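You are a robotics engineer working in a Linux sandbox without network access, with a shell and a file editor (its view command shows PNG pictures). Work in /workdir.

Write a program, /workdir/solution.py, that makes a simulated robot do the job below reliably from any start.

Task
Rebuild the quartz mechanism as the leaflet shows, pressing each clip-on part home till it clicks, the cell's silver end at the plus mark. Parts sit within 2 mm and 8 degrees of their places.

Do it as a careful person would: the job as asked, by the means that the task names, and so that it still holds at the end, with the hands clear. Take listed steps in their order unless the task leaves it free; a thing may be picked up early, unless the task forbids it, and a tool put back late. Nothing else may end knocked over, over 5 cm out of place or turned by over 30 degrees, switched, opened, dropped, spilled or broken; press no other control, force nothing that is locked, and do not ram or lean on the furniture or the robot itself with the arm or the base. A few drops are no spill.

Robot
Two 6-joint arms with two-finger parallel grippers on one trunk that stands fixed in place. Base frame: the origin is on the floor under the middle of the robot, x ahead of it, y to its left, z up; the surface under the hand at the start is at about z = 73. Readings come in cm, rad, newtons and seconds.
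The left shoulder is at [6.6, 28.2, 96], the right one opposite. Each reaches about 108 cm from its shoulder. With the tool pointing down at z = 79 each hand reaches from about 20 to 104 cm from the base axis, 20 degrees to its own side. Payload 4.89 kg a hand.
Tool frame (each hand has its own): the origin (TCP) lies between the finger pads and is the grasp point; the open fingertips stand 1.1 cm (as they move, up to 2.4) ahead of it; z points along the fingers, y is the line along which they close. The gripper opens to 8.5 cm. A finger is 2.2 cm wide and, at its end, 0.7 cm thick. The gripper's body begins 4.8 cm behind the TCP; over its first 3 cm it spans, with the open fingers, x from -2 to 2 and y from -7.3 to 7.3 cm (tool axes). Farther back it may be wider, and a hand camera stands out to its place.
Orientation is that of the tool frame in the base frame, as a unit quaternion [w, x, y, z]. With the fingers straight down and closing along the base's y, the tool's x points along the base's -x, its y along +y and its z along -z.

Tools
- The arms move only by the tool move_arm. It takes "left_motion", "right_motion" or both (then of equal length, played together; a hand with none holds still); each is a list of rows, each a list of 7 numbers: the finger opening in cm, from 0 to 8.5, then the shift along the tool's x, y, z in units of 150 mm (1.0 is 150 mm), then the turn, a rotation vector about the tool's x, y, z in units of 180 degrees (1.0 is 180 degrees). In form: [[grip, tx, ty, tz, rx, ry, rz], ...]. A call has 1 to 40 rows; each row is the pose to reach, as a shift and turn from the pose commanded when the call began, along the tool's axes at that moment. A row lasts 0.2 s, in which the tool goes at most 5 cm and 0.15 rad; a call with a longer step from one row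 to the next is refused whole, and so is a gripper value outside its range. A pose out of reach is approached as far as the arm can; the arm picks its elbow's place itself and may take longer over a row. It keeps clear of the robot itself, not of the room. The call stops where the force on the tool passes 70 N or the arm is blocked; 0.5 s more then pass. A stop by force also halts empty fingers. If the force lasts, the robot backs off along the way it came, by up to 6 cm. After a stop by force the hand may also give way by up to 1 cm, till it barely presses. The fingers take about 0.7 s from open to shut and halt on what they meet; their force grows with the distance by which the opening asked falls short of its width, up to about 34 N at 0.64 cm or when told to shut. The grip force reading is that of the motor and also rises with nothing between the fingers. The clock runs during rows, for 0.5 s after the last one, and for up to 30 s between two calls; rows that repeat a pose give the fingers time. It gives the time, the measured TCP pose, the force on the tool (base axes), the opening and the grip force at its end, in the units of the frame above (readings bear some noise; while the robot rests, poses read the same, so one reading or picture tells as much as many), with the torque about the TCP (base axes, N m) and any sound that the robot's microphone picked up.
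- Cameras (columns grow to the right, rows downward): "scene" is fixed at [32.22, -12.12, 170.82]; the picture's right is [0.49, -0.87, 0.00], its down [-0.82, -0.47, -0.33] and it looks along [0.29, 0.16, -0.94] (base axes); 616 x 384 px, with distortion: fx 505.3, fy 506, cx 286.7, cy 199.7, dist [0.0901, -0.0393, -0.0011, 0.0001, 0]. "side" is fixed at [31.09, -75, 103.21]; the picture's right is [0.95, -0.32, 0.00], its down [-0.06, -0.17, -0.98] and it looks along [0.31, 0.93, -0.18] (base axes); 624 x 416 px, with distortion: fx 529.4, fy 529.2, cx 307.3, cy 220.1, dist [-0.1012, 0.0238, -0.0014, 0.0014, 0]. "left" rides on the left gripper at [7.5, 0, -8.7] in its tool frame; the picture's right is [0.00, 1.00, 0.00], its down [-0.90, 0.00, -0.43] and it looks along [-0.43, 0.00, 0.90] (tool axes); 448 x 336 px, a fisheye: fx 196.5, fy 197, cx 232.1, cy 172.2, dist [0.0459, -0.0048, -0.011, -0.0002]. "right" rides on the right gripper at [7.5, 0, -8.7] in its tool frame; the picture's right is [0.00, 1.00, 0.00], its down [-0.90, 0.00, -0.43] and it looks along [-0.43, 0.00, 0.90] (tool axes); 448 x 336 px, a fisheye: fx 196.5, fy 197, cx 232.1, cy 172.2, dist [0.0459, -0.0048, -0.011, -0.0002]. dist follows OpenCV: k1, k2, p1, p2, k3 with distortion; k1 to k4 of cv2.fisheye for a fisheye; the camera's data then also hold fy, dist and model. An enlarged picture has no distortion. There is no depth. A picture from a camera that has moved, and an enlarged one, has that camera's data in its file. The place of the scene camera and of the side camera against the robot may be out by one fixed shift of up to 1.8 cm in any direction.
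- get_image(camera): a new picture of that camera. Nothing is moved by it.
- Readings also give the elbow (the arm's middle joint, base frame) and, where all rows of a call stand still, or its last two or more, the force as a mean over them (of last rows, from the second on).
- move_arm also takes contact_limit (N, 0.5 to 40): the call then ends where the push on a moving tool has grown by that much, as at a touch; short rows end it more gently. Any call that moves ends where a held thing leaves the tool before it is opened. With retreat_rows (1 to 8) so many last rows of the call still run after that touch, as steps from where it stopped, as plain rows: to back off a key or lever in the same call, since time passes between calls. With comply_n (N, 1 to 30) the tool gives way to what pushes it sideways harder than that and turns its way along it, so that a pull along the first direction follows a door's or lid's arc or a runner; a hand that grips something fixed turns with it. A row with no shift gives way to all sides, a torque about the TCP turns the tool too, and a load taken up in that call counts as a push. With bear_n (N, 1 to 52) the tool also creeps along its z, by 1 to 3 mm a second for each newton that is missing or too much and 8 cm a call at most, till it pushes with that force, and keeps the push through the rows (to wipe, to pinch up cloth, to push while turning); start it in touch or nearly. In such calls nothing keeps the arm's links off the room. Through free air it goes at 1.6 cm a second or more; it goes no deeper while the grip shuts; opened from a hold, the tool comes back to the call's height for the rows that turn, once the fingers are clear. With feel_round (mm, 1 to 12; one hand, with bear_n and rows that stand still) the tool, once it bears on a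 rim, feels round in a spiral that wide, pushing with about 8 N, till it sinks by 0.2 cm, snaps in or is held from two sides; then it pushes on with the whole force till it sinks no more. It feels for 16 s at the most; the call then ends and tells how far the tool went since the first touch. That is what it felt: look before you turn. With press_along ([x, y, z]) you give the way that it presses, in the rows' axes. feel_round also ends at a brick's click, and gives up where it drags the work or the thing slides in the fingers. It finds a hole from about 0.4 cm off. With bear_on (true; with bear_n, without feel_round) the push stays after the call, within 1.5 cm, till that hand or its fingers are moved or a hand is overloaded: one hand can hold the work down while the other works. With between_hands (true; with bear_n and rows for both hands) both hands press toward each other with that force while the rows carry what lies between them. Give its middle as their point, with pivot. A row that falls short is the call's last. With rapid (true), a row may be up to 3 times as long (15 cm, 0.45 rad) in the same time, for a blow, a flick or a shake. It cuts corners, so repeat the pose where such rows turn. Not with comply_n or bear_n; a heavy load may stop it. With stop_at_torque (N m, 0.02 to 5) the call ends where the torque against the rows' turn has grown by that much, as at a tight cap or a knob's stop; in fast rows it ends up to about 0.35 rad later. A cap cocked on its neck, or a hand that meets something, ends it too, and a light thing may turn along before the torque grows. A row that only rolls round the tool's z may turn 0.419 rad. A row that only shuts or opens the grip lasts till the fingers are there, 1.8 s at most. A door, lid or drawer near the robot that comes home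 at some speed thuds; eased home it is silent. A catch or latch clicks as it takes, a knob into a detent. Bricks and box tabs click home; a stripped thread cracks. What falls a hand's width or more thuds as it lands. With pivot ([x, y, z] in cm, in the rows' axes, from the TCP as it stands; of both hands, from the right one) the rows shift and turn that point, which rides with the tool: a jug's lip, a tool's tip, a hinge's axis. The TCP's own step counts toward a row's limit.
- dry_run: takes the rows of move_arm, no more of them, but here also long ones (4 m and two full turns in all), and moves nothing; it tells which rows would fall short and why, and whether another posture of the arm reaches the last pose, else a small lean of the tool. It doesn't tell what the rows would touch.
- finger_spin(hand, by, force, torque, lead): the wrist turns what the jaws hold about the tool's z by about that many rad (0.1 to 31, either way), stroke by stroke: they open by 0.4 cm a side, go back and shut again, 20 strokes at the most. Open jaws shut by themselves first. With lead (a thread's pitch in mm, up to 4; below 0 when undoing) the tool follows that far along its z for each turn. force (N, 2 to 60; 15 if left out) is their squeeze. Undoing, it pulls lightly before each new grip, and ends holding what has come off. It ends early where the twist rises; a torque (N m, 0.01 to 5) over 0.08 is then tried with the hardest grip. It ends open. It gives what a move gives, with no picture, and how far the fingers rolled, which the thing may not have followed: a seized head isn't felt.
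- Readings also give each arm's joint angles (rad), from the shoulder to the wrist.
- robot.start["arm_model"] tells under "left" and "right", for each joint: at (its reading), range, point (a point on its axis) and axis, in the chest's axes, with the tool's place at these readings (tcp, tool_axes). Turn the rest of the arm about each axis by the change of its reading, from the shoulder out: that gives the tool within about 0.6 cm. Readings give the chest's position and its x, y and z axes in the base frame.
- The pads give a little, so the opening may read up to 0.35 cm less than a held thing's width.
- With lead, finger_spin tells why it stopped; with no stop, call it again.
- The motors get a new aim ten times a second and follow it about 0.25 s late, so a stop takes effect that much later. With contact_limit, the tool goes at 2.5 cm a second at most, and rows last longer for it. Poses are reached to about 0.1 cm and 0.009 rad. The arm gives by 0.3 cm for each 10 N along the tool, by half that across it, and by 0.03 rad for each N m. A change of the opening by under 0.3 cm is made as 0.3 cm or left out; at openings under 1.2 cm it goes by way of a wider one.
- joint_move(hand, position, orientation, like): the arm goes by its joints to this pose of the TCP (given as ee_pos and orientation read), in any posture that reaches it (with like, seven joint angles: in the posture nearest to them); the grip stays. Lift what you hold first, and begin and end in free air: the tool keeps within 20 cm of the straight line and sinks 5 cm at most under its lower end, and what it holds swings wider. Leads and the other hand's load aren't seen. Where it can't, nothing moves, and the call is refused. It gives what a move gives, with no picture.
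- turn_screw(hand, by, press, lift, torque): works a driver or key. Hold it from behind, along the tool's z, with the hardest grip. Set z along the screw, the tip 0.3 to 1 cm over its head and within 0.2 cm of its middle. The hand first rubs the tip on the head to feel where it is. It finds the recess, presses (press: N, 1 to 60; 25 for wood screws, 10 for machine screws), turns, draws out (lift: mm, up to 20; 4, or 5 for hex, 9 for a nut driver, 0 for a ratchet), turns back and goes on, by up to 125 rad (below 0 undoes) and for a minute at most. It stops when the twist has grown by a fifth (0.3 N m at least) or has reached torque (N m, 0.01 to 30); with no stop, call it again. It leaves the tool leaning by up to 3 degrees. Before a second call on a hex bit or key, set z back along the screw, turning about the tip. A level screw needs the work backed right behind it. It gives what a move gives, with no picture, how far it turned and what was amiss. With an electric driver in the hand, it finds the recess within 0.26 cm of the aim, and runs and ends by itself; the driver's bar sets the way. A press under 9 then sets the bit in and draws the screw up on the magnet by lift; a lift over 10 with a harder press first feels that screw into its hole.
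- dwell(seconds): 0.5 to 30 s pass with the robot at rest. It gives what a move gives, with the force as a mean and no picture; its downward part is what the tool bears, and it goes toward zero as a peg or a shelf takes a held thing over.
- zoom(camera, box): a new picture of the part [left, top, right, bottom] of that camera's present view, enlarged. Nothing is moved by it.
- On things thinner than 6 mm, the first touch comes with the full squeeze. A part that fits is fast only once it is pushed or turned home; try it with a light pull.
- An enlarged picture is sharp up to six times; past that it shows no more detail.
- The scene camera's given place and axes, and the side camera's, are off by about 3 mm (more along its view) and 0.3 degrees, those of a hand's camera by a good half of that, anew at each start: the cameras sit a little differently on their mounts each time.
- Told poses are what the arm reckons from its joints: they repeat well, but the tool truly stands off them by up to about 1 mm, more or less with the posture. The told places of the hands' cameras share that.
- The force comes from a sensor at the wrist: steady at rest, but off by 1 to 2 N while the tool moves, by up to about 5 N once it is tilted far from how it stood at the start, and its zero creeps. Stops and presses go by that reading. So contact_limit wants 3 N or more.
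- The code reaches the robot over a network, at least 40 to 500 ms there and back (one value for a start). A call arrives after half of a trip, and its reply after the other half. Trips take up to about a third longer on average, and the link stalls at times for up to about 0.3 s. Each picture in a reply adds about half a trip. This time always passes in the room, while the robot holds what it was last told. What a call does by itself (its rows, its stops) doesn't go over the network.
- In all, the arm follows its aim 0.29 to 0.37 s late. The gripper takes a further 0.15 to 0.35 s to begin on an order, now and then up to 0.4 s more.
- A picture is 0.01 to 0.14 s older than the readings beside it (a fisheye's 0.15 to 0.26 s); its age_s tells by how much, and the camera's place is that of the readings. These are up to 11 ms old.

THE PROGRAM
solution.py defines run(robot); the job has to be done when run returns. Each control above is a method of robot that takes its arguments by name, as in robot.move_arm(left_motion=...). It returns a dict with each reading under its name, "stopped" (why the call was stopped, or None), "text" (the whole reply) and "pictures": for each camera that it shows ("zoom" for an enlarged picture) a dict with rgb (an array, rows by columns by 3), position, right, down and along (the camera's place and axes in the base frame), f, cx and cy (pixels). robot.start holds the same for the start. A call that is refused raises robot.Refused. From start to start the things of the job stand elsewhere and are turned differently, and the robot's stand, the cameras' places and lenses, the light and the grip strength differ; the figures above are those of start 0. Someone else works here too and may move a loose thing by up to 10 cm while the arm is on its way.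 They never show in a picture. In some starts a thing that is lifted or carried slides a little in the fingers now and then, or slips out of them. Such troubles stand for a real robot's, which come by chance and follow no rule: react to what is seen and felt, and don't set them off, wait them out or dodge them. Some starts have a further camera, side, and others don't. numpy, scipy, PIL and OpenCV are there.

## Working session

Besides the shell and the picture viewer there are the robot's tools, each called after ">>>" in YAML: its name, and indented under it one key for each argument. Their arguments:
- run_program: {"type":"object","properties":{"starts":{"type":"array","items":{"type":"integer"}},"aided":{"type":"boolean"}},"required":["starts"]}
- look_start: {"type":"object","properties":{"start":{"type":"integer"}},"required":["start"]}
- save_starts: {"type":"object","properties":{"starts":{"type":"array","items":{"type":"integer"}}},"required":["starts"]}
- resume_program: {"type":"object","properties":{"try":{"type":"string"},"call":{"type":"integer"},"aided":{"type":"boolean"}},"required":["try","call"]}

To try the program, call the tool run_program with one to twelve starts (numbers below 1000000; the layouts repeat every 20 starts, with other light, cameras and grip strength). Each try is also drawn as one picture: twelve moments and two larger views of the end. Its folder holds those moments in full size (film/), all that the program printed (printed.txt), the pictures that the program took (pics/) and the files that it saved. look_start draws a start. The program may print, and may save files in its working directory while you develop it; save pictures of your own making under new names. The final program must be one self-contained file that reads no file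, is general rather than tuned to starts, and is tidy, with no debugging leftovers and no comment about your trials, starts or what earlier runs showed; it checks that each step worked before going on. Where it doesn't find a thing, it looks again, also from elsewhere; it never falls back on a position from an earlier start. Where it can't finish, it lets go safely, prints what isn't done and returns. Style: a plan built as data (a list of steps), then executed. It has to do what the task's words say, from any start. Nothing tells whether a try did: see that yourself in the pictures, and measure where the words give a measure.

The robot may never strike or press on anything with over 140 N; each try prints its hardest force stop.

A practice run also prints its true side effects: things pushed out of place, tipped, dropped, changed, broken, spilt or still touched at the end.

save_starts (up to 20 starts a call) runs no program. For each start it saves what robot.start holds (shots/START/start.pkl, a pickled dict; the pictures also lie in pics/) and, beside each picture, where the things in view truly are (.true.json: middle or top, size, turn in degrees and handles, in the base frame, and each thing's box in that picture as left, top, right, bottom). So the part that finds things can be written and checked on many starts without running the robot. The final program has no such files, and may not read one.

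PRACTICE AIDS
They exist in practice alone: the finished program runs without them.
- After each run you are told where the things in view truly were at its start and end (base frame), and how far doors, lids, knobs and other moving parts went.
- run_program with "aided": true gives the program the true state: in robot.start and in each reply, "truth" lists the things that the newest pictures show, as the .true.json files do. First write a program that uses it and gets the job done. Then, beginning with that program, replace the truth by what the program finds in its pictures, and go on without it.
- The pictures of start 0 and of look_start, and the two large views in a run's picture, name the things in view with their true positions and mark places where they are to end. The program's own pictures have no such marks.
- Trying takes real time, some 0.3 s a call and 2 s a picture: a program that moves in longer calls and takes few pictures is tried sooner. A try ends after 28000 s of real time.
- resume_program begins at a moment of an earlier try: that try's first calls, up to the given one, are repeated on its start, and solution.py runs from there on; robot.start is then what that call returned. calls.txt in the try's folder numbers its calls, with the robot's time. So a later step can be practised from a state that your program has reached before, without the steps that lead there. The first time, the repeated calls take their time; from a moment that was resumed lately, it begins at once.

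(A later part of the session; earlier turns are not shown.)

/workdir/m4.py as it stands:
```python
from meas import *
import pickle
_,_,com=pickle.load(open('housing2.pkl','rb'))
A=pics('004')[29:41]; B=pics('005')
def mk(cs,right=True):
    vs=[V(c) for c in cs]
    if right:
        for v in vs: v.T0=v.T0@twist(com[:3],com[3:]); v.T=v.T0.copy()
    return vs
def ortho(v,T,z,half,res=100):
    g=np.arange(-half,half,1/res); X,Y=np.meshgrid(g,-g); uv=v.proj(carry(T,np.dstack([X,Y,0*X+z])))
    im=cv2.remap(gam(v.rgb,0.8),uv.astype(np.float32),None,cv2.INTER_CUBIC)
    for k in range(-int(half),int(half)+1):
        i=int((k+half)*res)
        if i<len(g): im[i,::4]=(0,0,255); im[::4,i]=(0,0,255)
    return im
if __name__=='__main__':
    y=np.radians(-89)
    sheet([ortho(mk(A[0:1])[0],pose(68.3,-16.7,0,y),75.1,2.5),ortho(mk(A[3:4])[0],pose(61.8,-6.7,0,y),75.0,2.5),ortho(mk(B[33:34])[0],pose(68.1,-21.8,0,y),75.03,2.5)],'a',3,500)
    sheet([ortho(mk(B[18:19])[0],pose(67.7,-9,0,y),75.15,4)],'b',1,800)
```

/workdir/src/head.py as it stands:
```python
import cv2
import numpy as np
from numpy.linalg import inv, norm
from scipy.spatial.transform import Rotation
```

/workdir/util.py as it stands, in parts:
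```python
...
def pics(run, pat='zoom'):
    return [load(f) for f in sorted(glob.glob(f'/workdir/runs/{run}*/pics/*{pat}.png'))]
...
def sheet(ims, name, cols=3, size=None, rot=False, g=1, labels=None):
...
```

```bash
cd /workdir && cat meas.py && cat m5.py | head -120 && cat shots/0/pics/*scene*.true.json | head -c 3500
```

```text
"""offline metrology: fit model parameters and camera poses to edges"""
exec(open('/workdir/src/head.py').read()); exec(open('/workdir/src/a_geometry.py').read())
from util import *
class V:
    def __init__(s, c):
        s.T = np.eye(4); s.T[:3, :3] = Rotation.from_matrix(np.column_stack([c['right'], c['down'], c['along']])).as_matrix(); s.T[:3, 3] = c['position']
        s.T0 = s.T.copy(); s.f, s.c = c['f'], np.array([c['cx'], c['cy']]); s.rgb = c['rgb']
        s.im = cv2.GaussianBlur(c['rgb'].astype(np.float32), (0, 0), 0.7)
    def proj(s, P, T=None):
        Q = carry(inv(s.T if T is None else T), P); return s.f * Q[..., :2] / Q[..., 2:] + s.c
def measure(v, uv, n, k):
    off = np.arange(-k - 1, k + 1.01, 0.5); t = n[:, ::-1] * [-1, 1]
    prof = 0
    for a in (-1.5, 0, 1.5):
        g = (uv + a * t)[:, None] + off[None, :, None] * n[:, None]
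        prof = prof + cv2.remap(v.im, g.astype(np.float32), None, cv2.INTER_CUBIC, borderMode=cv2.BORDER_REPLICATE) / 3
    g = np.linalg.norm(prof[:, 2:] - prof[:, :-2], axis=2); off = off[1:-1]
    pk = (g[:, 1:-1] >= g[:, :-2]) & (g[:, 1:-1] > g[:, 2:])
    sc = g[:, 1:-1] * pk * np.exp(-0.5 * (off[1:-1] / (0.7 * k)) ** 2)
    j = sc.argmax(1) + 1; i = np.arange(len(j))
    a, b, c = g[i, j - 1], g[i, j], g[i, j + 1]
    d = off[j] + 0.25 * (a - c) / (a - 2 * b + c - 1e-6)
    m = b / (prof.mean((1, 2)) + 20)
    w = np.clip((m - 0.03) / 0.12, 0, 1) * (sc.max(1) > 0)
    return np.where(w > 0, d, 0), w
import builtins
def all_edges(solids, eye, step):
    return np.vstack([s.edges(eye, step) for s in solids])
def draw(v, solids, T, scale=2, others=(), g=0.6, step=0.04, through=False):
    eye = carry(inv(T), v.T[:3, 3]); E = all_edges(solids, eye, step)
    P = carry(T, E[:, :3]); P = P[~hidden(P, v.T[:3, 3], ([] if through else [(solids, T)]) + list(others))]
    im = cv2.resize(gam(v.rgb, g), None, fx=scale, fy=scale, interpolation=cv2.INTER_CUBIC)
    uv = np.round((v.proj(P) + .5) * scale - .5).astype(int); ok = ((uv >= 0) & (uv < im.shape[1::-1])).all(1)
    im[uv[ok, 1], uv[ok, 0]] = (0, 255, 0); return im
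def fit(build, par, free, views, T, ks=(8, 6, 4, 3, 2.5, 2, 2), step=0.08, csig=(0.03, 0.001), psig=(1, 1, 1, 1e-5, 1e-5, 1), common=True, others=(), through=False, parsig=0.1):
    """par: dict; views sharing a camera pose are grouped"""
    groups = {}
    for v in views: v.g = groups.setdefault(tuple(v.T0[:3, 3].round(1)), len(groups))
    G = len(groups); cam = np.zeros((G, 6)); com = np.zeros(6); dT = np.zeros(6); par = dict(par); p0 = dict(par); T0 = T
    nf = len(free)
    for k in ks:
        T = T0 @ twist(dT[:3], dT[3:]); rows, res, W = [], [], []
        solids = build(par); pert = []
        for f in free:
            q = dict(par); q[f] += 1e-5; pert.append(build(q))
        cache = {}
        for v in views:
            v.T = v.T0 @ twist(com[:3] + cam[v.g, :3], com[3:] + cam[v.g, 3:])
            if v.g not in cache:
                eye = carry(inv(T), v.T[:3, 3]); E = all_edges(solids, eye, step)
                vis = ~hidden(carry(T, E[:, :3]), v.T[:3, 3], ([] if through else [(solids, T)]) + list(others))
                D = []
                for s2 in pert:
                    E2 = all_edges(s2, eye, step); D.append((E2[vis, :3] - E[vis, :3]) / 1e-5 if E2.shape == E.shape else 0 * E[vis, :3])
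                cache[v.g] = E[vis], np.array(D).reshape(nf, vis.sum(), 3)
            E, D = cache[v.g]
            P = carry(T, E[:, :3]); uv = v.proj(P); t = v.proj(P + 1e-3 * E[:, 3:] @ T[:3, :3].T) - uv
            ok = ((uv > 6) & (uv < np.array(v.rgb.shape[1::-1]) - 6)).all(1) & (norm(t, axis=1) > 0.3e-3 * v.f / norm(P - v.T[:3, 3], axis=1))
            if ok.sum() < 5: continue
            E, D, P, uv, t = E[ok], D[:, ok], P[ok], uv[ok], unit(t[ok]); n = t[:, ::-1] * [1, -1]
            d, w = measure(v, uv, n, k)
            Q = carry(inv(v.T), P); gq = v.f / Q[:, 2:] * np.column_stack([n, -(n * Q[:, :2]).sum(1) / Q[:, 2]])
            gb = gq @ v.T[:3, :3].T @ T[:3, :3]
            J = np.zeros((len(d), nf + 12 + 6 * G))
            J[:, :nf] = (D * gb).sum(2).T
            J[:, nf:nf + 3] = gb; J[:, nf + 3:nf + 6] = np.cross(E[:, :3], gb)
            jc = -np.hstack([gq, np.cross(Q, gq)])
            J[:, nf + 6:nf + 12] = jc; J[:, nf + 12 + 6 * v.g:nf + 18 + 6 * v.g] = jc
            rows.append(J); res.append(d); W.append(w)
        J, r, w0 = np.vstack(rows), np.concatenate(res), np.concatenate(W)
        x0 = np.concatenate([[par[f] - p0[f] for f in free], dT, com, cam.ravel()])
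        sig = np.concatenate([[parsig] * nf, psig, [0.2] * 3 + [0.004] * 3 if common else [1e-6] * 6, ([csig[0]] * 3 + [csig[1]] * 3) * G])
        x = np.zeros(len(x0))
        for it in range(4):
            w = w0 / (1 + ((r - J @ x) / (0.3 * k)) ** 2) ** 2 / 4
            x = np.linalg.solve(J.T @ (J * w[:, None]) + np.diag(sig ** -2.), J.T @ (w * r) - x0 / sig ** 2)
        for i, f in enumerate(free): par[f] += x[i]
        dT += x[nf:nf + 6]; com += x[nf + 6:nf + 12]; cam += x[nf + 12:].reshape(G, 6)
    T = T0 @ twist(dT[:3], dT[3:])
    for v in views: v.T = v.T0 @ twist(com[:3] + cam[v.g, :3], com[3:] + cam[v.g, 3:])
    print('rms', np.sqrt((w * (r - J @ x) ** 2).sum() / w.sum()).round(2), 'n', len(r), 'inl', ((w0 > 0.2) & (np.abs(r) < 1)).mean().round(2))
    return par, T, com, cam
from m4 import *
y=np.radians(-89); out=[]
def do(name,build,par,views,T,fixed=(),psig=(1,1,1,1e-5,1e-5,1),ks=(10,8,6,4),show=1,**kw):
    kw.setdefault('step',0.05)
    par,T,_,cam=fit(build,par,[],views,T,ks=ks,common=False,psig=psig,csig=(0.015,0.0003),**kw)
    par,T,_,cam=fit(build,par,[k for k in par if k not in fixed],views,T,ks=(4,3,3,2.5,2,2,2),common=False,psig=psig,csig=(0.015,0.0003),**kw)
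    print(name,T[:3,3].round(3),np.degrees([yaw_of(T),tilt_of(T)]).round(1),{k:round(float(v),3) for k,v in par.items()})
    out.append(draw(views[show],build(par),T,through=kw.get('through',False))[148:748,148:748] if name not in('cover','bridge') else draw(views[show],build(par),T,through=kw.get('through',False))); return par,T
def st(p):
    globals().update(p); return [Prism([(x0,y0),(x2,y0),(x2,y1),(x1,y1),(x1,y2),(x0,y2)],0,t,[(0,h,r),(0,-h,r),(bx,by,br)])]
do('stator',st,dict(x0=-.48,x1=.49,x2=1.93,y0=-1.89,y1=-.14,y2=1.91,t=.14,h=1.525,r=.21,bx=1.2,by=-1.02,br=.55),mk(A[0:3]),pose(68.3,-16.7,74.9,y)@pose(-.733,-.04))
def co(p):
    globals().update(p); return [box(-w,w,-l,l,0,t,holes=[(0,h,r),(0,-h,r)]),box(-fw,fw,f0,f1,t,fz),box(-fw,fw,-f1,-f0,t,fz)]
do('coil',co,dict(w=.49,l=1.91,t=.1,h=1.525,r=.2,fw=.5,f0=1.07,f1=1.15,fz=1.2),mk(A[3:6]),pose(61.8,-6.7,74.9,y)@pose(-.05,-.11),show=2)
def ha(p):
    globals().update(p); return [Prism([(-w,y0),(w,y0),(w,y1),(w2,y2),(-w2,y2),(-w,y1)],0,t,[(h,0,r),(-h,0,r),(0,by,br)])]
do('hanger',ha,dict(w=1.5,y0=-.5,y1=1.4,y2=2.5,w2=.7,t=.14,h=.8,r=.225,by=1.5,br=.425),mk(B[33:36]),pose(68.1,-21.8,74.9,y)@pose(-.04,-1.06))
O=np.array([(-2.4,-4.4),(-1.6,-4.4),(-0.8,-3.0),(2.0,-3.3),(3.6,-4.4),(4.4,-4.4),(4.4,-3.6),(0.2,0.3),(-0.8,0.3),(-2.2,-0.9),(-3.2,-2.2),(-3.2,-2.9)])
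def br_(p):
    globals().update(p); return [Prism(O*sc+[0,2.05*sc],0,t,[(a*sc,(b+2.05)*sc,r) for a,b in((-2,-4),(4,-4),(-.3,-.1))])]+[Post(a*sc,(b+2.05)*sc,bp,t,t+bh,rims=(1,)) for a,b in ((-2.7,-2.5),(-1.7,-1.31),(-.27,-2.31),(.99,-1.25),(2.3,-2.56))]
do('bridge',br_,dict(sc=1,t=.24,r=.21,bp=.23,bh=.05),mk(B[18:21]),pose(67.7,-9,74.9,y)@pose(-.64,-.02))
def ro(p):
    globals().update(p); return [Post(0,0,r0,0,z0),Post(0,0,r1,z0,z1,rims=()),Post(0,0,r2,z1,z2,bore=b,rims=(1,))]
do('rotor',ro,dict(r0=.45,z0=.2,r1=.38,z1=.5,r2=.27,z2=1.87,b=.14),mk(A[6:9]),pose(56.8,2.9,73),psig=(1,1,1,1e-5,1e-5,1e-5),fixed=('r1','z1'))
def wh(p):
    globals().update(p); return [Post(0,0,r0,0,z0),Post(0,0,r0,z0,z1,top=r1,rims=(1,))]
do('wheel',wh,dict(r0=.74,z0=1.0,r1=.62,z1=1.15),mk(B[30:33]),pose(81.7,-17.5,73),psig=(1,1,.02,1e-5,1e-5,1e-5),show=2)
def ce(p):
    globals().update(p); return [Post(0,0,r,-l,b),Post(0,0,r,b,l,rims=(1,)),Post(0,0,nr,l,l+nh)]
do('cell',ce,dict(r=.7,l=2.45,b=1.35,nr=.25,nh=.1),mk(B[36:39]),pose(42,6,73.7,np.radians(-36))@twist((-.05,0,0),(0,np.pi/2,0)),psig=(1,1,1,1,1,1e-5),ks=(14,10,8,6,4))
def cv(p):
    globals().update(p); return [box(-w,w,-l,l,0,h,holes=[(hx,hy,hr)])]
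do('cover',cv,dict(w=5.05,l=2.95,h=2.2,hx=2.9,hy=1.5,hr=.3),mk(B[27:30]),pose(50.6,6.2,73,np.radians(-99)),through=True)
def ca(p):
    globals().update(p); return [box(-w,w,-t,t,.72,h,foot=False)]
do('card',ca,dict(w=1.9,t=.08,h=1.85),mk(B[15:18]),pose(61.63,-11.9,74.0,y)@twist((0,0,0),(0.087,0,0)),psig=(1,1,1e-5,.1,1e-5,1),show=2)
def ct(p):
    globals().update(p); return [box(-t,t,-w,w,.72,h,foot=False)]
do('gold',ct,dict(w=.6,t=.05,h=1.8),mk(B[21:24]),pose(61.9,-17.45,74.0,y)@twist((0,0,0),(0,0.087,0)),psig=(1,1,1e-5,1e-5,.1,1),show=2)
do('silver',ct,dict(w=.6,t=.05,h=1.8),mk(B[24:27]),pose(62,-21.75,74.0,y)@twist((0,0,0),(0,0.087,0)),psig=(1,1,1e-5,1e-5,.1,1),show=2)
sheet(out,'a',4,480,rot=True)
{"time_s": 0.0, "things": [{"name": "stator plate", "centre": [68.3, -16.7, 75.0], "size": [2.4, 3.8, 0.2], "yaw": -89.0, "tilt": 0, "foot_top_z": [74.9, 75.1], "box": [388, 218, 403, 240]}, {"name": "copper coil", "centre": [61.8, -6.7, 75.5], "size": [1.0, 3.8, 1.2], "yaw": -89.0, "tilt": 0, "foot_top_z": [74.9, 76.1], "box": [330, 223, 344, 242]}, {"name": "rotor", "centre": [56.8, 2.9, 73.9], "size": [0.9, 0.9, 1.9], "yaw": -164.0, "tilt": 0, "foot_top_z": [73.0, 74.9], "box": [280, 230, 285, 236]}, {"name": "white gear", "centre": [57.9, -0.3, 73.8], "size": [2.3, 2.3, 1.6], "yaw": 29.0, "tilt": 0, "foot_top_z": [73.0, 74.6], "box": [293, 231, 306, 242]}, {"name": "yellow gear", "centre": [67.0, 23.9, 73.7], "size": [2.7, 2.7, 1.4], "yaw": 88.0, "tilt": 0, "foot_top_z": [73.0, 74.4], "box": [214, 141, 228, 154]}, {"name": "blue gear", "centre": [55.5, 31.6, 75.5], "size": [2.5, 2.5, 1.1], "yaw": -72.0, "tilt": 0, "foot_top_z": [74.9, 76.0], "box": [151, 164, 165, 176]}, {"name": "red gear", "centre": [58.9, 21.1, 75.4], "size": [2.9, 2.9, 0.9], "yaw": -72.0, "tilt": 0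, "foot_top_z": [74.9, 75.8], "box": [203, 173, 218, 187]}, {"name": "green gear", "centre": [51.9, 24.6, 75.4], "size": [1.5, 1.5, 0.9], "yaw": -72.0, "tilt": 0, "foot_top_z": [74.9, 75.8], "box": [173, 196, 181, 205]}, {"name": "circuit card", "centre": [61.6, -11.9, 74.9], "size": [3.8, 0.5, 1.9], "yaw": -89.0, "tilt": 5, "foot_top_z": [74.0, 75.9], "box": [351, 240, 370, 250]}, {"name": "bridge plate", "centre": [67.7, -9.0, 75.0], "size": [7.6, 4.7, 0.3], "yaw": -89.0, "tilt": 0, "foot_top_z": [74.9, 75.2], "box": [342, 200, 375, 232]}, {"name": "gold contact", "centre": [61.9, -17.5, 74.9], "size": [0.2, 1.2, 1.8], "yaw": -89.0, "tilt": 5, "foot_top_z": [74.0, 75.8]}, {"name": "silver contact", "centre": [62.0, -21.8, 74.9], "size": [0.2, 1.2, 1.8], "yaw": -89.0, "tilt": 5, "foot_top_z": [74.0, 75.8]}, {"name": "smoky cover", "centre": [50.6, 6.2, 74.1], "size": [10.1, 5.9, 2.2], "yaw": -99.0, "tilt": 0, "foot_top_z": [73.0, 75.2], "box": [223, 223, 282, 279]}, {"name": "setting wheel", "centre": [81.7, -17.5, 73.6], "size": [1.5, 1.5, 1.2], "yaw": 29.0, "tilt": 0, "foot_top_z": [73.0, 74.1], "box": [423, 174, 430, 182]}, {"name": "hanger plate", "centre": [68.1, -21.8, 75.0], "size": [3.0, 3.0, 0.2], "yaw": -89.0, "tilt": 0, "foot_top_z": [74.9, 75.0], "box": [410, 234, 428, 249]}, {"name": "red cell", "centre": [42.0, 6.0, 73.7], "size": [5.0, 1.4, 1.4], "yaw": -36.0, "tilt": 0, "foot_top_z": [73.0, 74.4], "box": [217, 281, 243, 298]}]}
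```

View /workdir/start0/pics/000_scene.png

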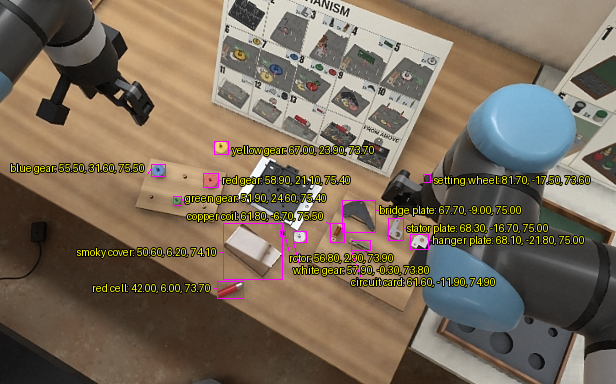

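```bash
cd /workdir && ls v runs runs/004*/ && python3 -c "
from util import *
P=pics('004'); print(len(P)); sheet([p['rgb'] for p in P[:12]],'a',4,448,rot=True,g=0.7)
P=pics('003'); print(len(P)); 
"
```

```text
runs:
002_start0
003_start0
004_start0
005_start0
006_start0
007_start0

runs/004_start0/:
calls.txt
film
film.png
pics
printed.txt
solution.py

v:
a.png
b.png
c.png
leaf0.png
leaf12.png
leaf6.png
scenes0.png
scenes12.png
scenes18.png
scenes6.png
76
15
```

View /workdir/v/a.png

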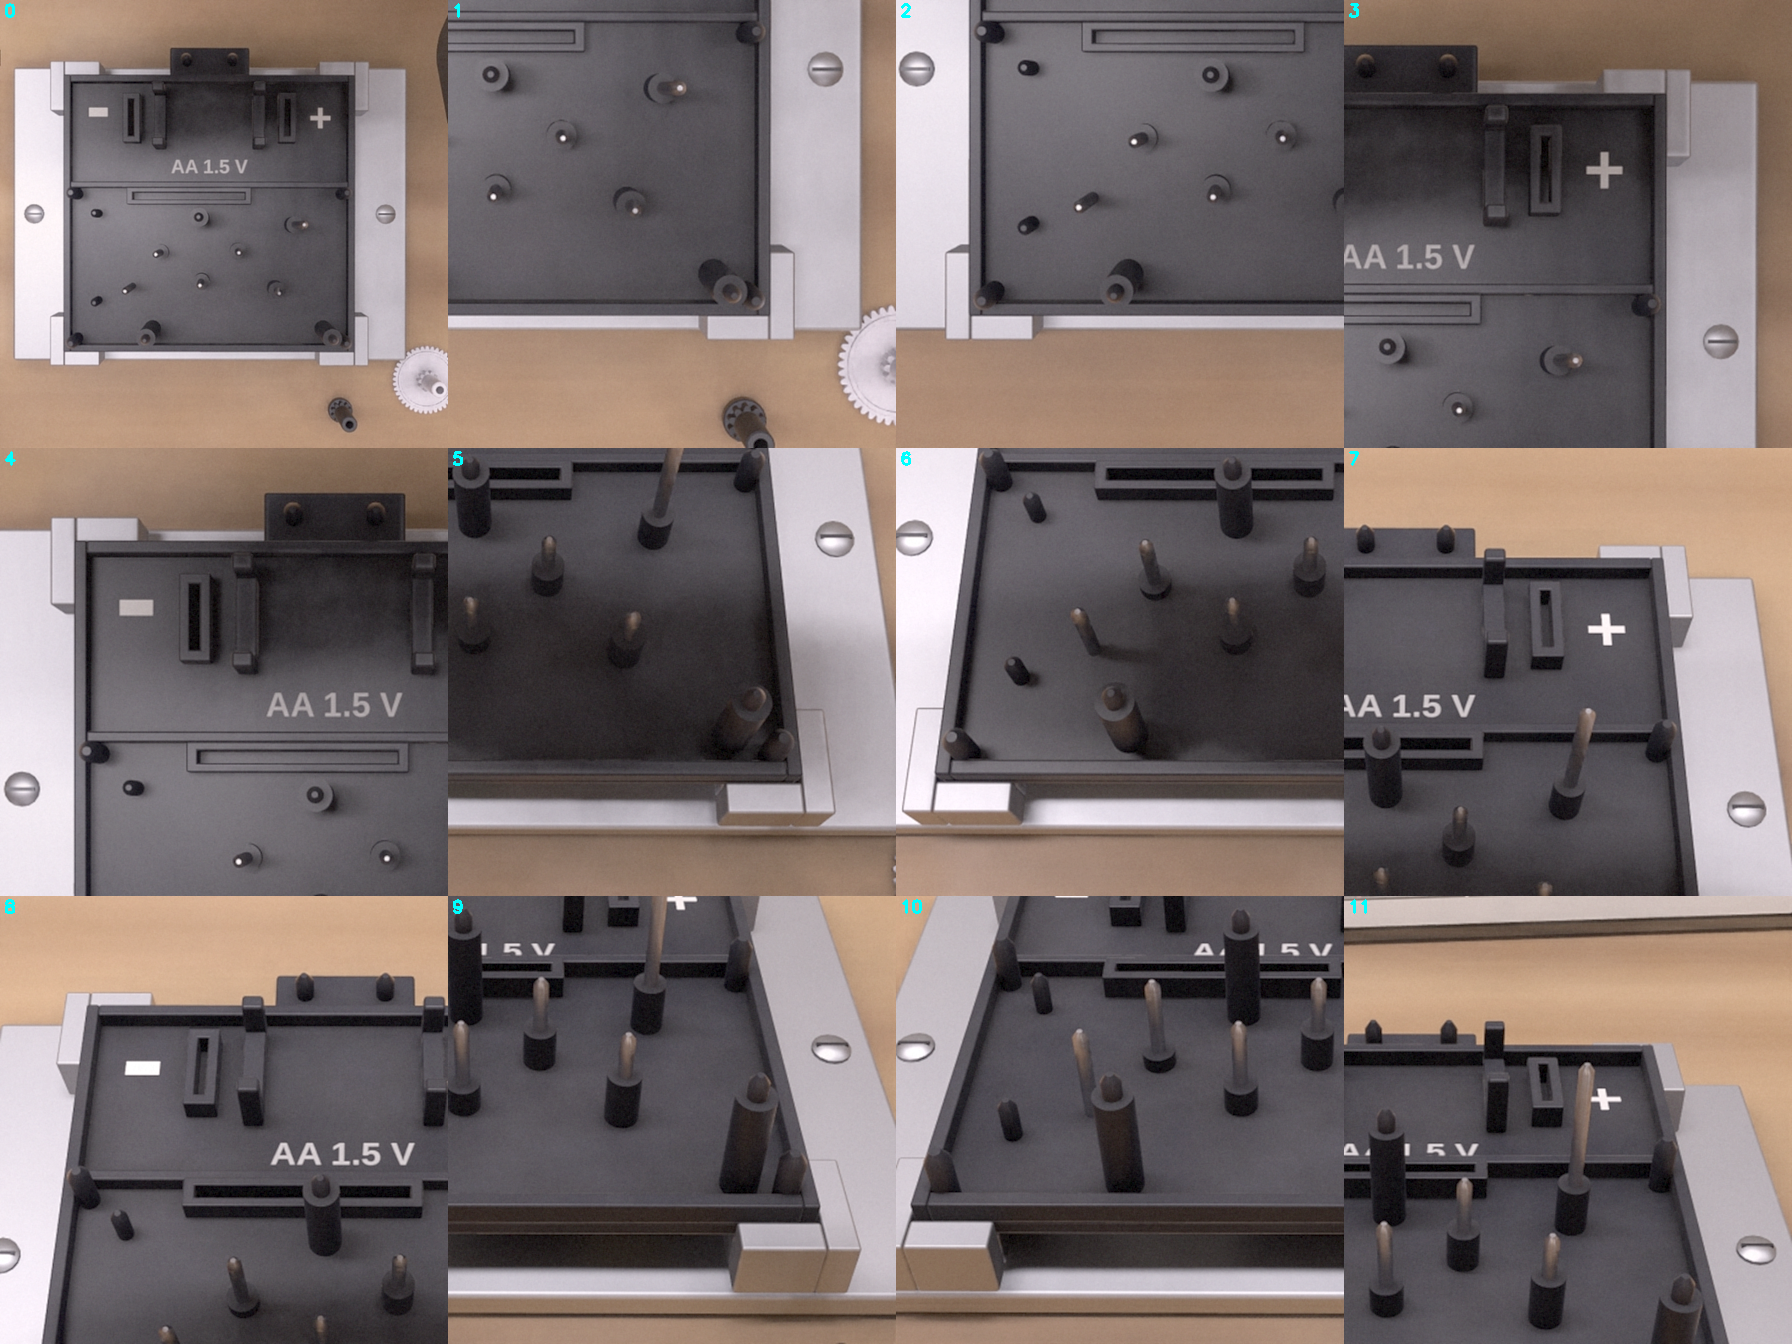

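View /workdir/v/leaf6.png

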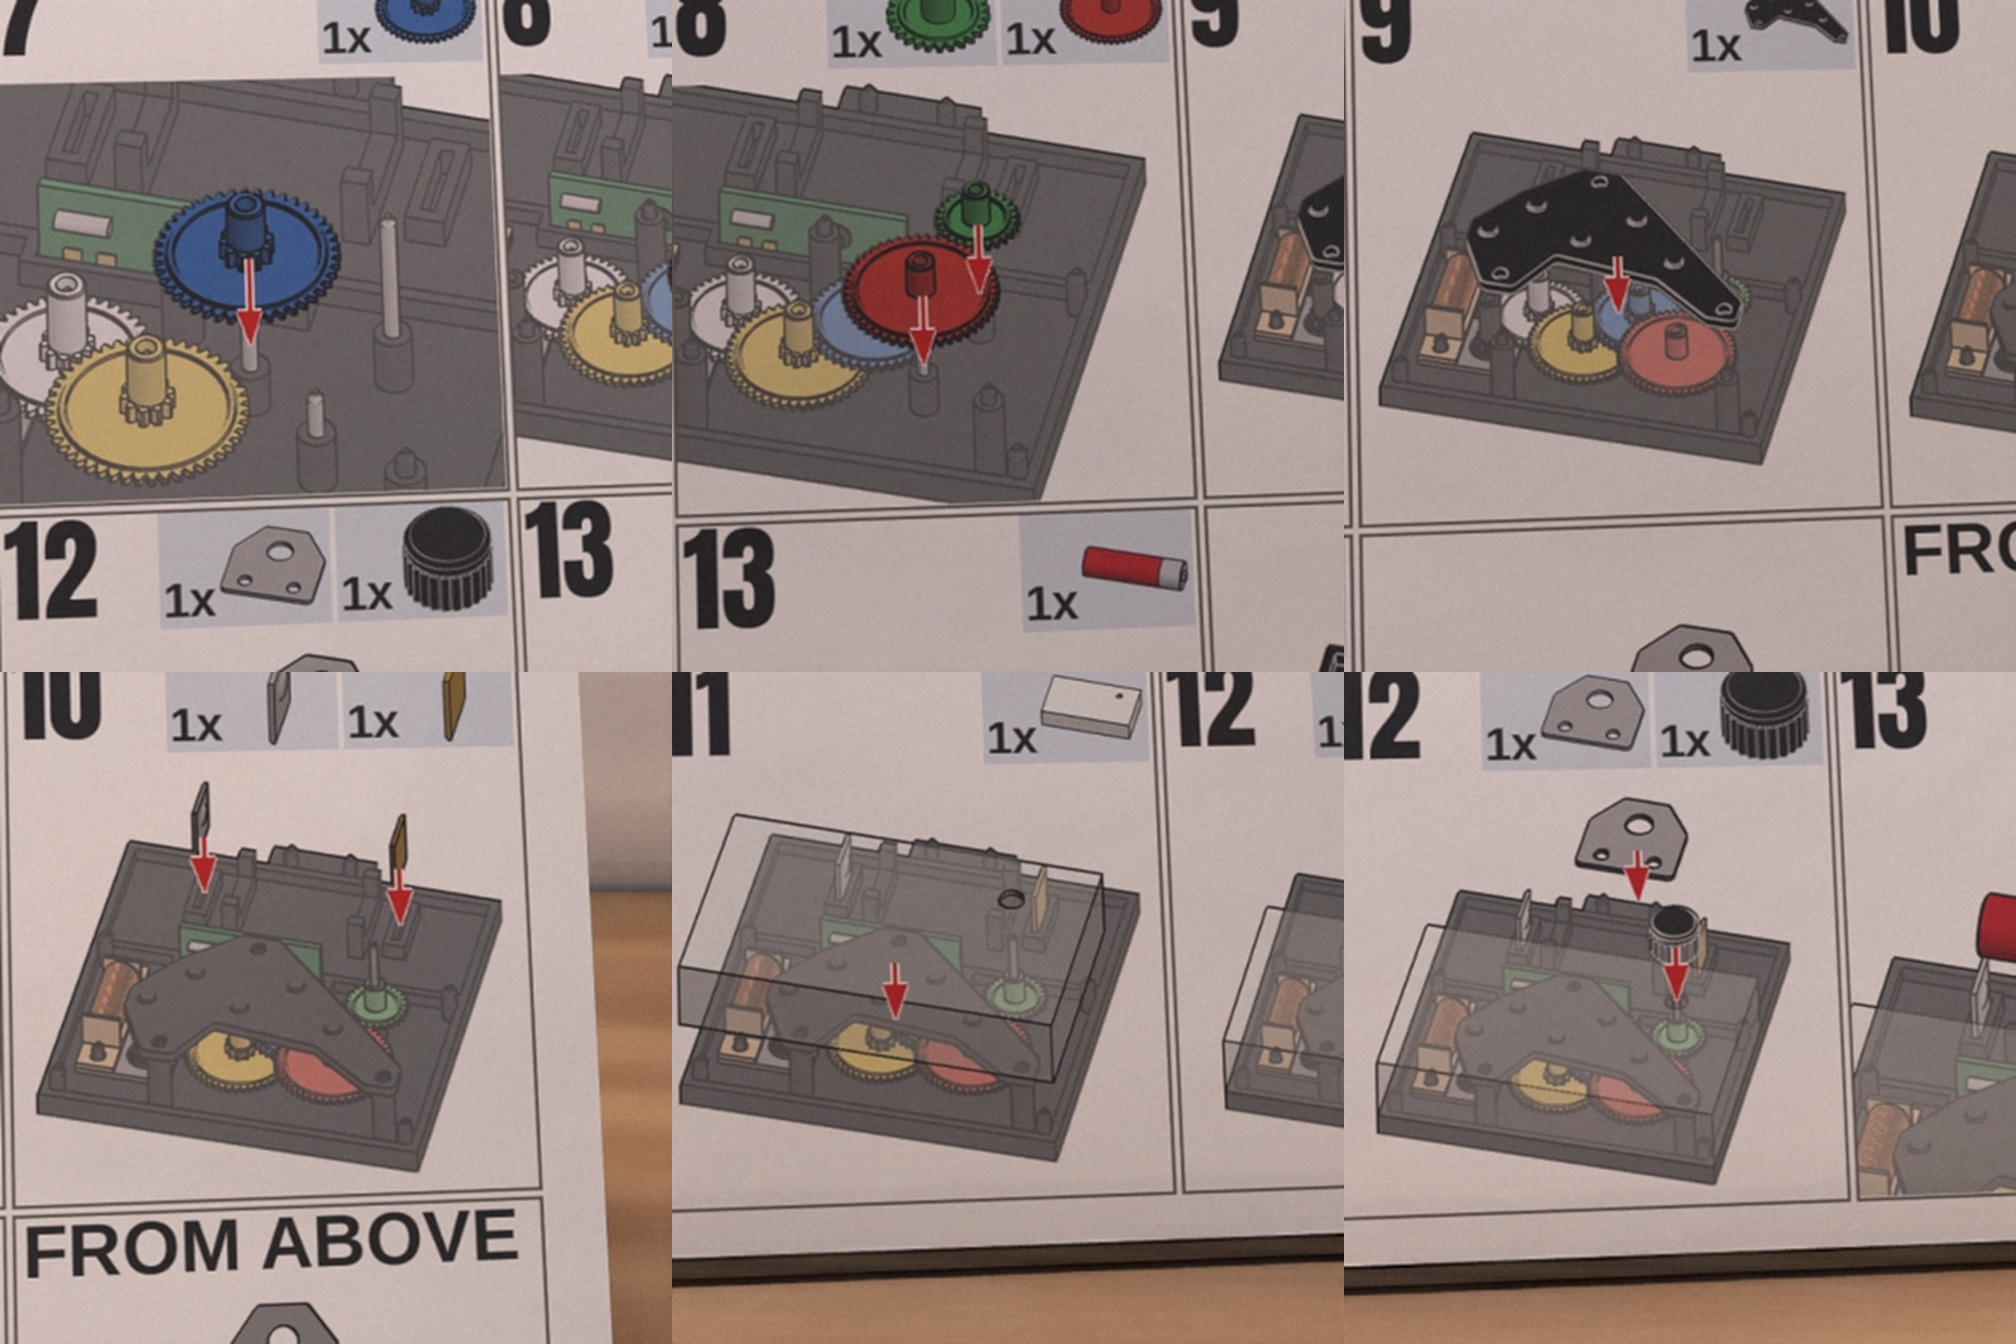

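```bash
cd /workdir && cat m4.py | head -30; python3 -c "
from util import *
P=pics('007'); print(len(P)); sheet([p['rgb'] for p in P],'a',3,600,rot=True,g=0.5)
for p in P: print(p['f'],p['cx'],p['cy'],p['position'],p['right'],p['down'],p['along'])
"; grep -n "gap" runs/007*/printed.txt | head -20; tail -30 solution.py
```

```text
from meas import *
import pickle
_,_,com=pickle.load(open('housing2.pkl','rb'))
A=pics('004')[29:41]; B=pics('005')
def mk(cs,right=True):
    vs=[V(c) for c in cs]
    if right:
        for v in vs: v.T0=v.T0@twist(com[:3],com[3:]); v.T=v.T0.copy()
    return vs
def ortho(v,T,z,half,res=100):
    g=np.arange(-half,half,1/res); X,Y=np.meshgrid(g,-g); uv=v.proj(carry(T,np.dstack([X,Y,0*X+z])))
    im=cv2.remap(gam(v.rgb,0.8),uv.astype(np.float32),None,cv2.INTER_CUBIC)
    for k in range(-int(half),int(half)+1):
        i=int((k+half)*res)
        if i<len(g): im[i,::4]=(0,0,255); im[::4,i]=(0,0,255)
    return im
if __name__=='__main__':
    y=np.radians(-89)
    sheet([ortho(mk(A[0:1])[0],pose(68.3,-16.7,0,y),75.1,2.5),ortho(mk(A[3:4])[0],pose(61.8,-6.7,0,y),75.0,2.5),ortho(mk(B[33:34])[0],pose(68.1,-21.8,0,y),75.03,2.5)],'a',3,500)
    sheet([ortho(mk(B[18:19])[0],pose(67.7,-9,0,y),75.15,4)],'b',1,800)
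6
901.9 574.3 -5.4 [ 42.45 -22.    88.71] [-1.1e-03  1.0e+00  2.0e-04] [0.9028 0.001  0.4301] [ 4.301e-01  7.000e-04 -9.028e-01]
901.9 -126.0 -6.0 [ 42.45 -22.    88.71] [-1.1e-03  1.0e+00  2.0e-04] [0.9028 0.001  0.4301] [ 4.301e-01  7.000e-04 -9.028e-01]
964.6 489.0 -17.6 [ 42.45 -22.    88.71] [-1.1e-03  1.0e+00  2.0e-04] [0.9028 0.001  0.4301] [ 4.301e-01  7.000e-04 -9.028e-01]
963.3 -40.6 -17.3 [ 42.45 -22.    88.71] [-1.1e-03  1.0e+00  2.0e-04] [0.9028 0.001  0.4301] [ 4.301e-01  7.000e-04 -9.028e-01]
910.2 223.8 25.4 [ 42.45 -22.    88.71] [-1.1e-03  1.0e+00  2.0e-04] [0.9028 0.001  0.4301] [ 4.301e-01  7.000e-04 -9.028e-01]
910.2 223.8 25.4 [ 42.45 -22.    88.71] [-1.1e-03  1.0e+00  2.0e-04] [0.9028 0.001  0.4301] [ 4.301e-01  7.000e-04 -9.028e-01]
        A.last = robot.move_arm(right_motion=[[float(v) for v in r] for r in rows]); A.p = np.array(pts[-1], float)
    A.go([50, -22, 80], DOWN)
    for g in (8.5, 6, 3, 1.5):
        A.go(A.p, g=g, hold=4); print(g, A.last['right_finger_gap'])
        if g > 4:
            for s in (-1, 1): zoom_at(robot, A, A.p + [0, s * g / 2, -0.8], 40)
        else: zoom_at(robot, A, A.p + [0, 0, -1.3], 45)
    A.go([50, -12, 80], DOWN)
    for name, d in (('tan', tan), ('rad', rad), ('up', up)):
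        for s, n in ((1, 16), (-1, 12)):
            out = []
            for k in range(n): A.go(A.p + s * 0.02 * d); out.append(err())
            print(name, s, ' '.join(out))
    rng = np.random.default_rng(0); c = A.p.copy()
    for mode in ('plain', 'slow', 'dither', 'dither2'):
        out = []
        for k in range(10):
            t = c + rng.uniform(-1, 1, 3)
            w = np.array([.1, .1, .1]) * (rad + tan + up)
            if mode == 'plain': path([t])
            if mode == 'slow': path([t + w * 3] * 2 + [t + w * a for a in np.linspace(3, 0, 8)])
            if mode == 'dither': path([t + w * a for a in (2, 2, -1.5, -1.5, 1.1, 1.1, -.8, -.8, .6, .6, -.4, -.4, .2, .2, 0)])
            if mode == 'dither2': path([t + w * a for a in (2, -2, 1.5, -1.5, 1, -1, .7, -.7, .4, -.4, 0)])
            out.append(err())
        print(mode, ' '.join(out))
    out = []
    for k in range(6):
        A.go(c + [0.1 * k, 0, 2]); e0 = err(); o = [e0]
        for j in range(4): A.go(A.p - [0, 0, .3], step=.1); o.append(err())
        print('descend', ' '.join(o))
```

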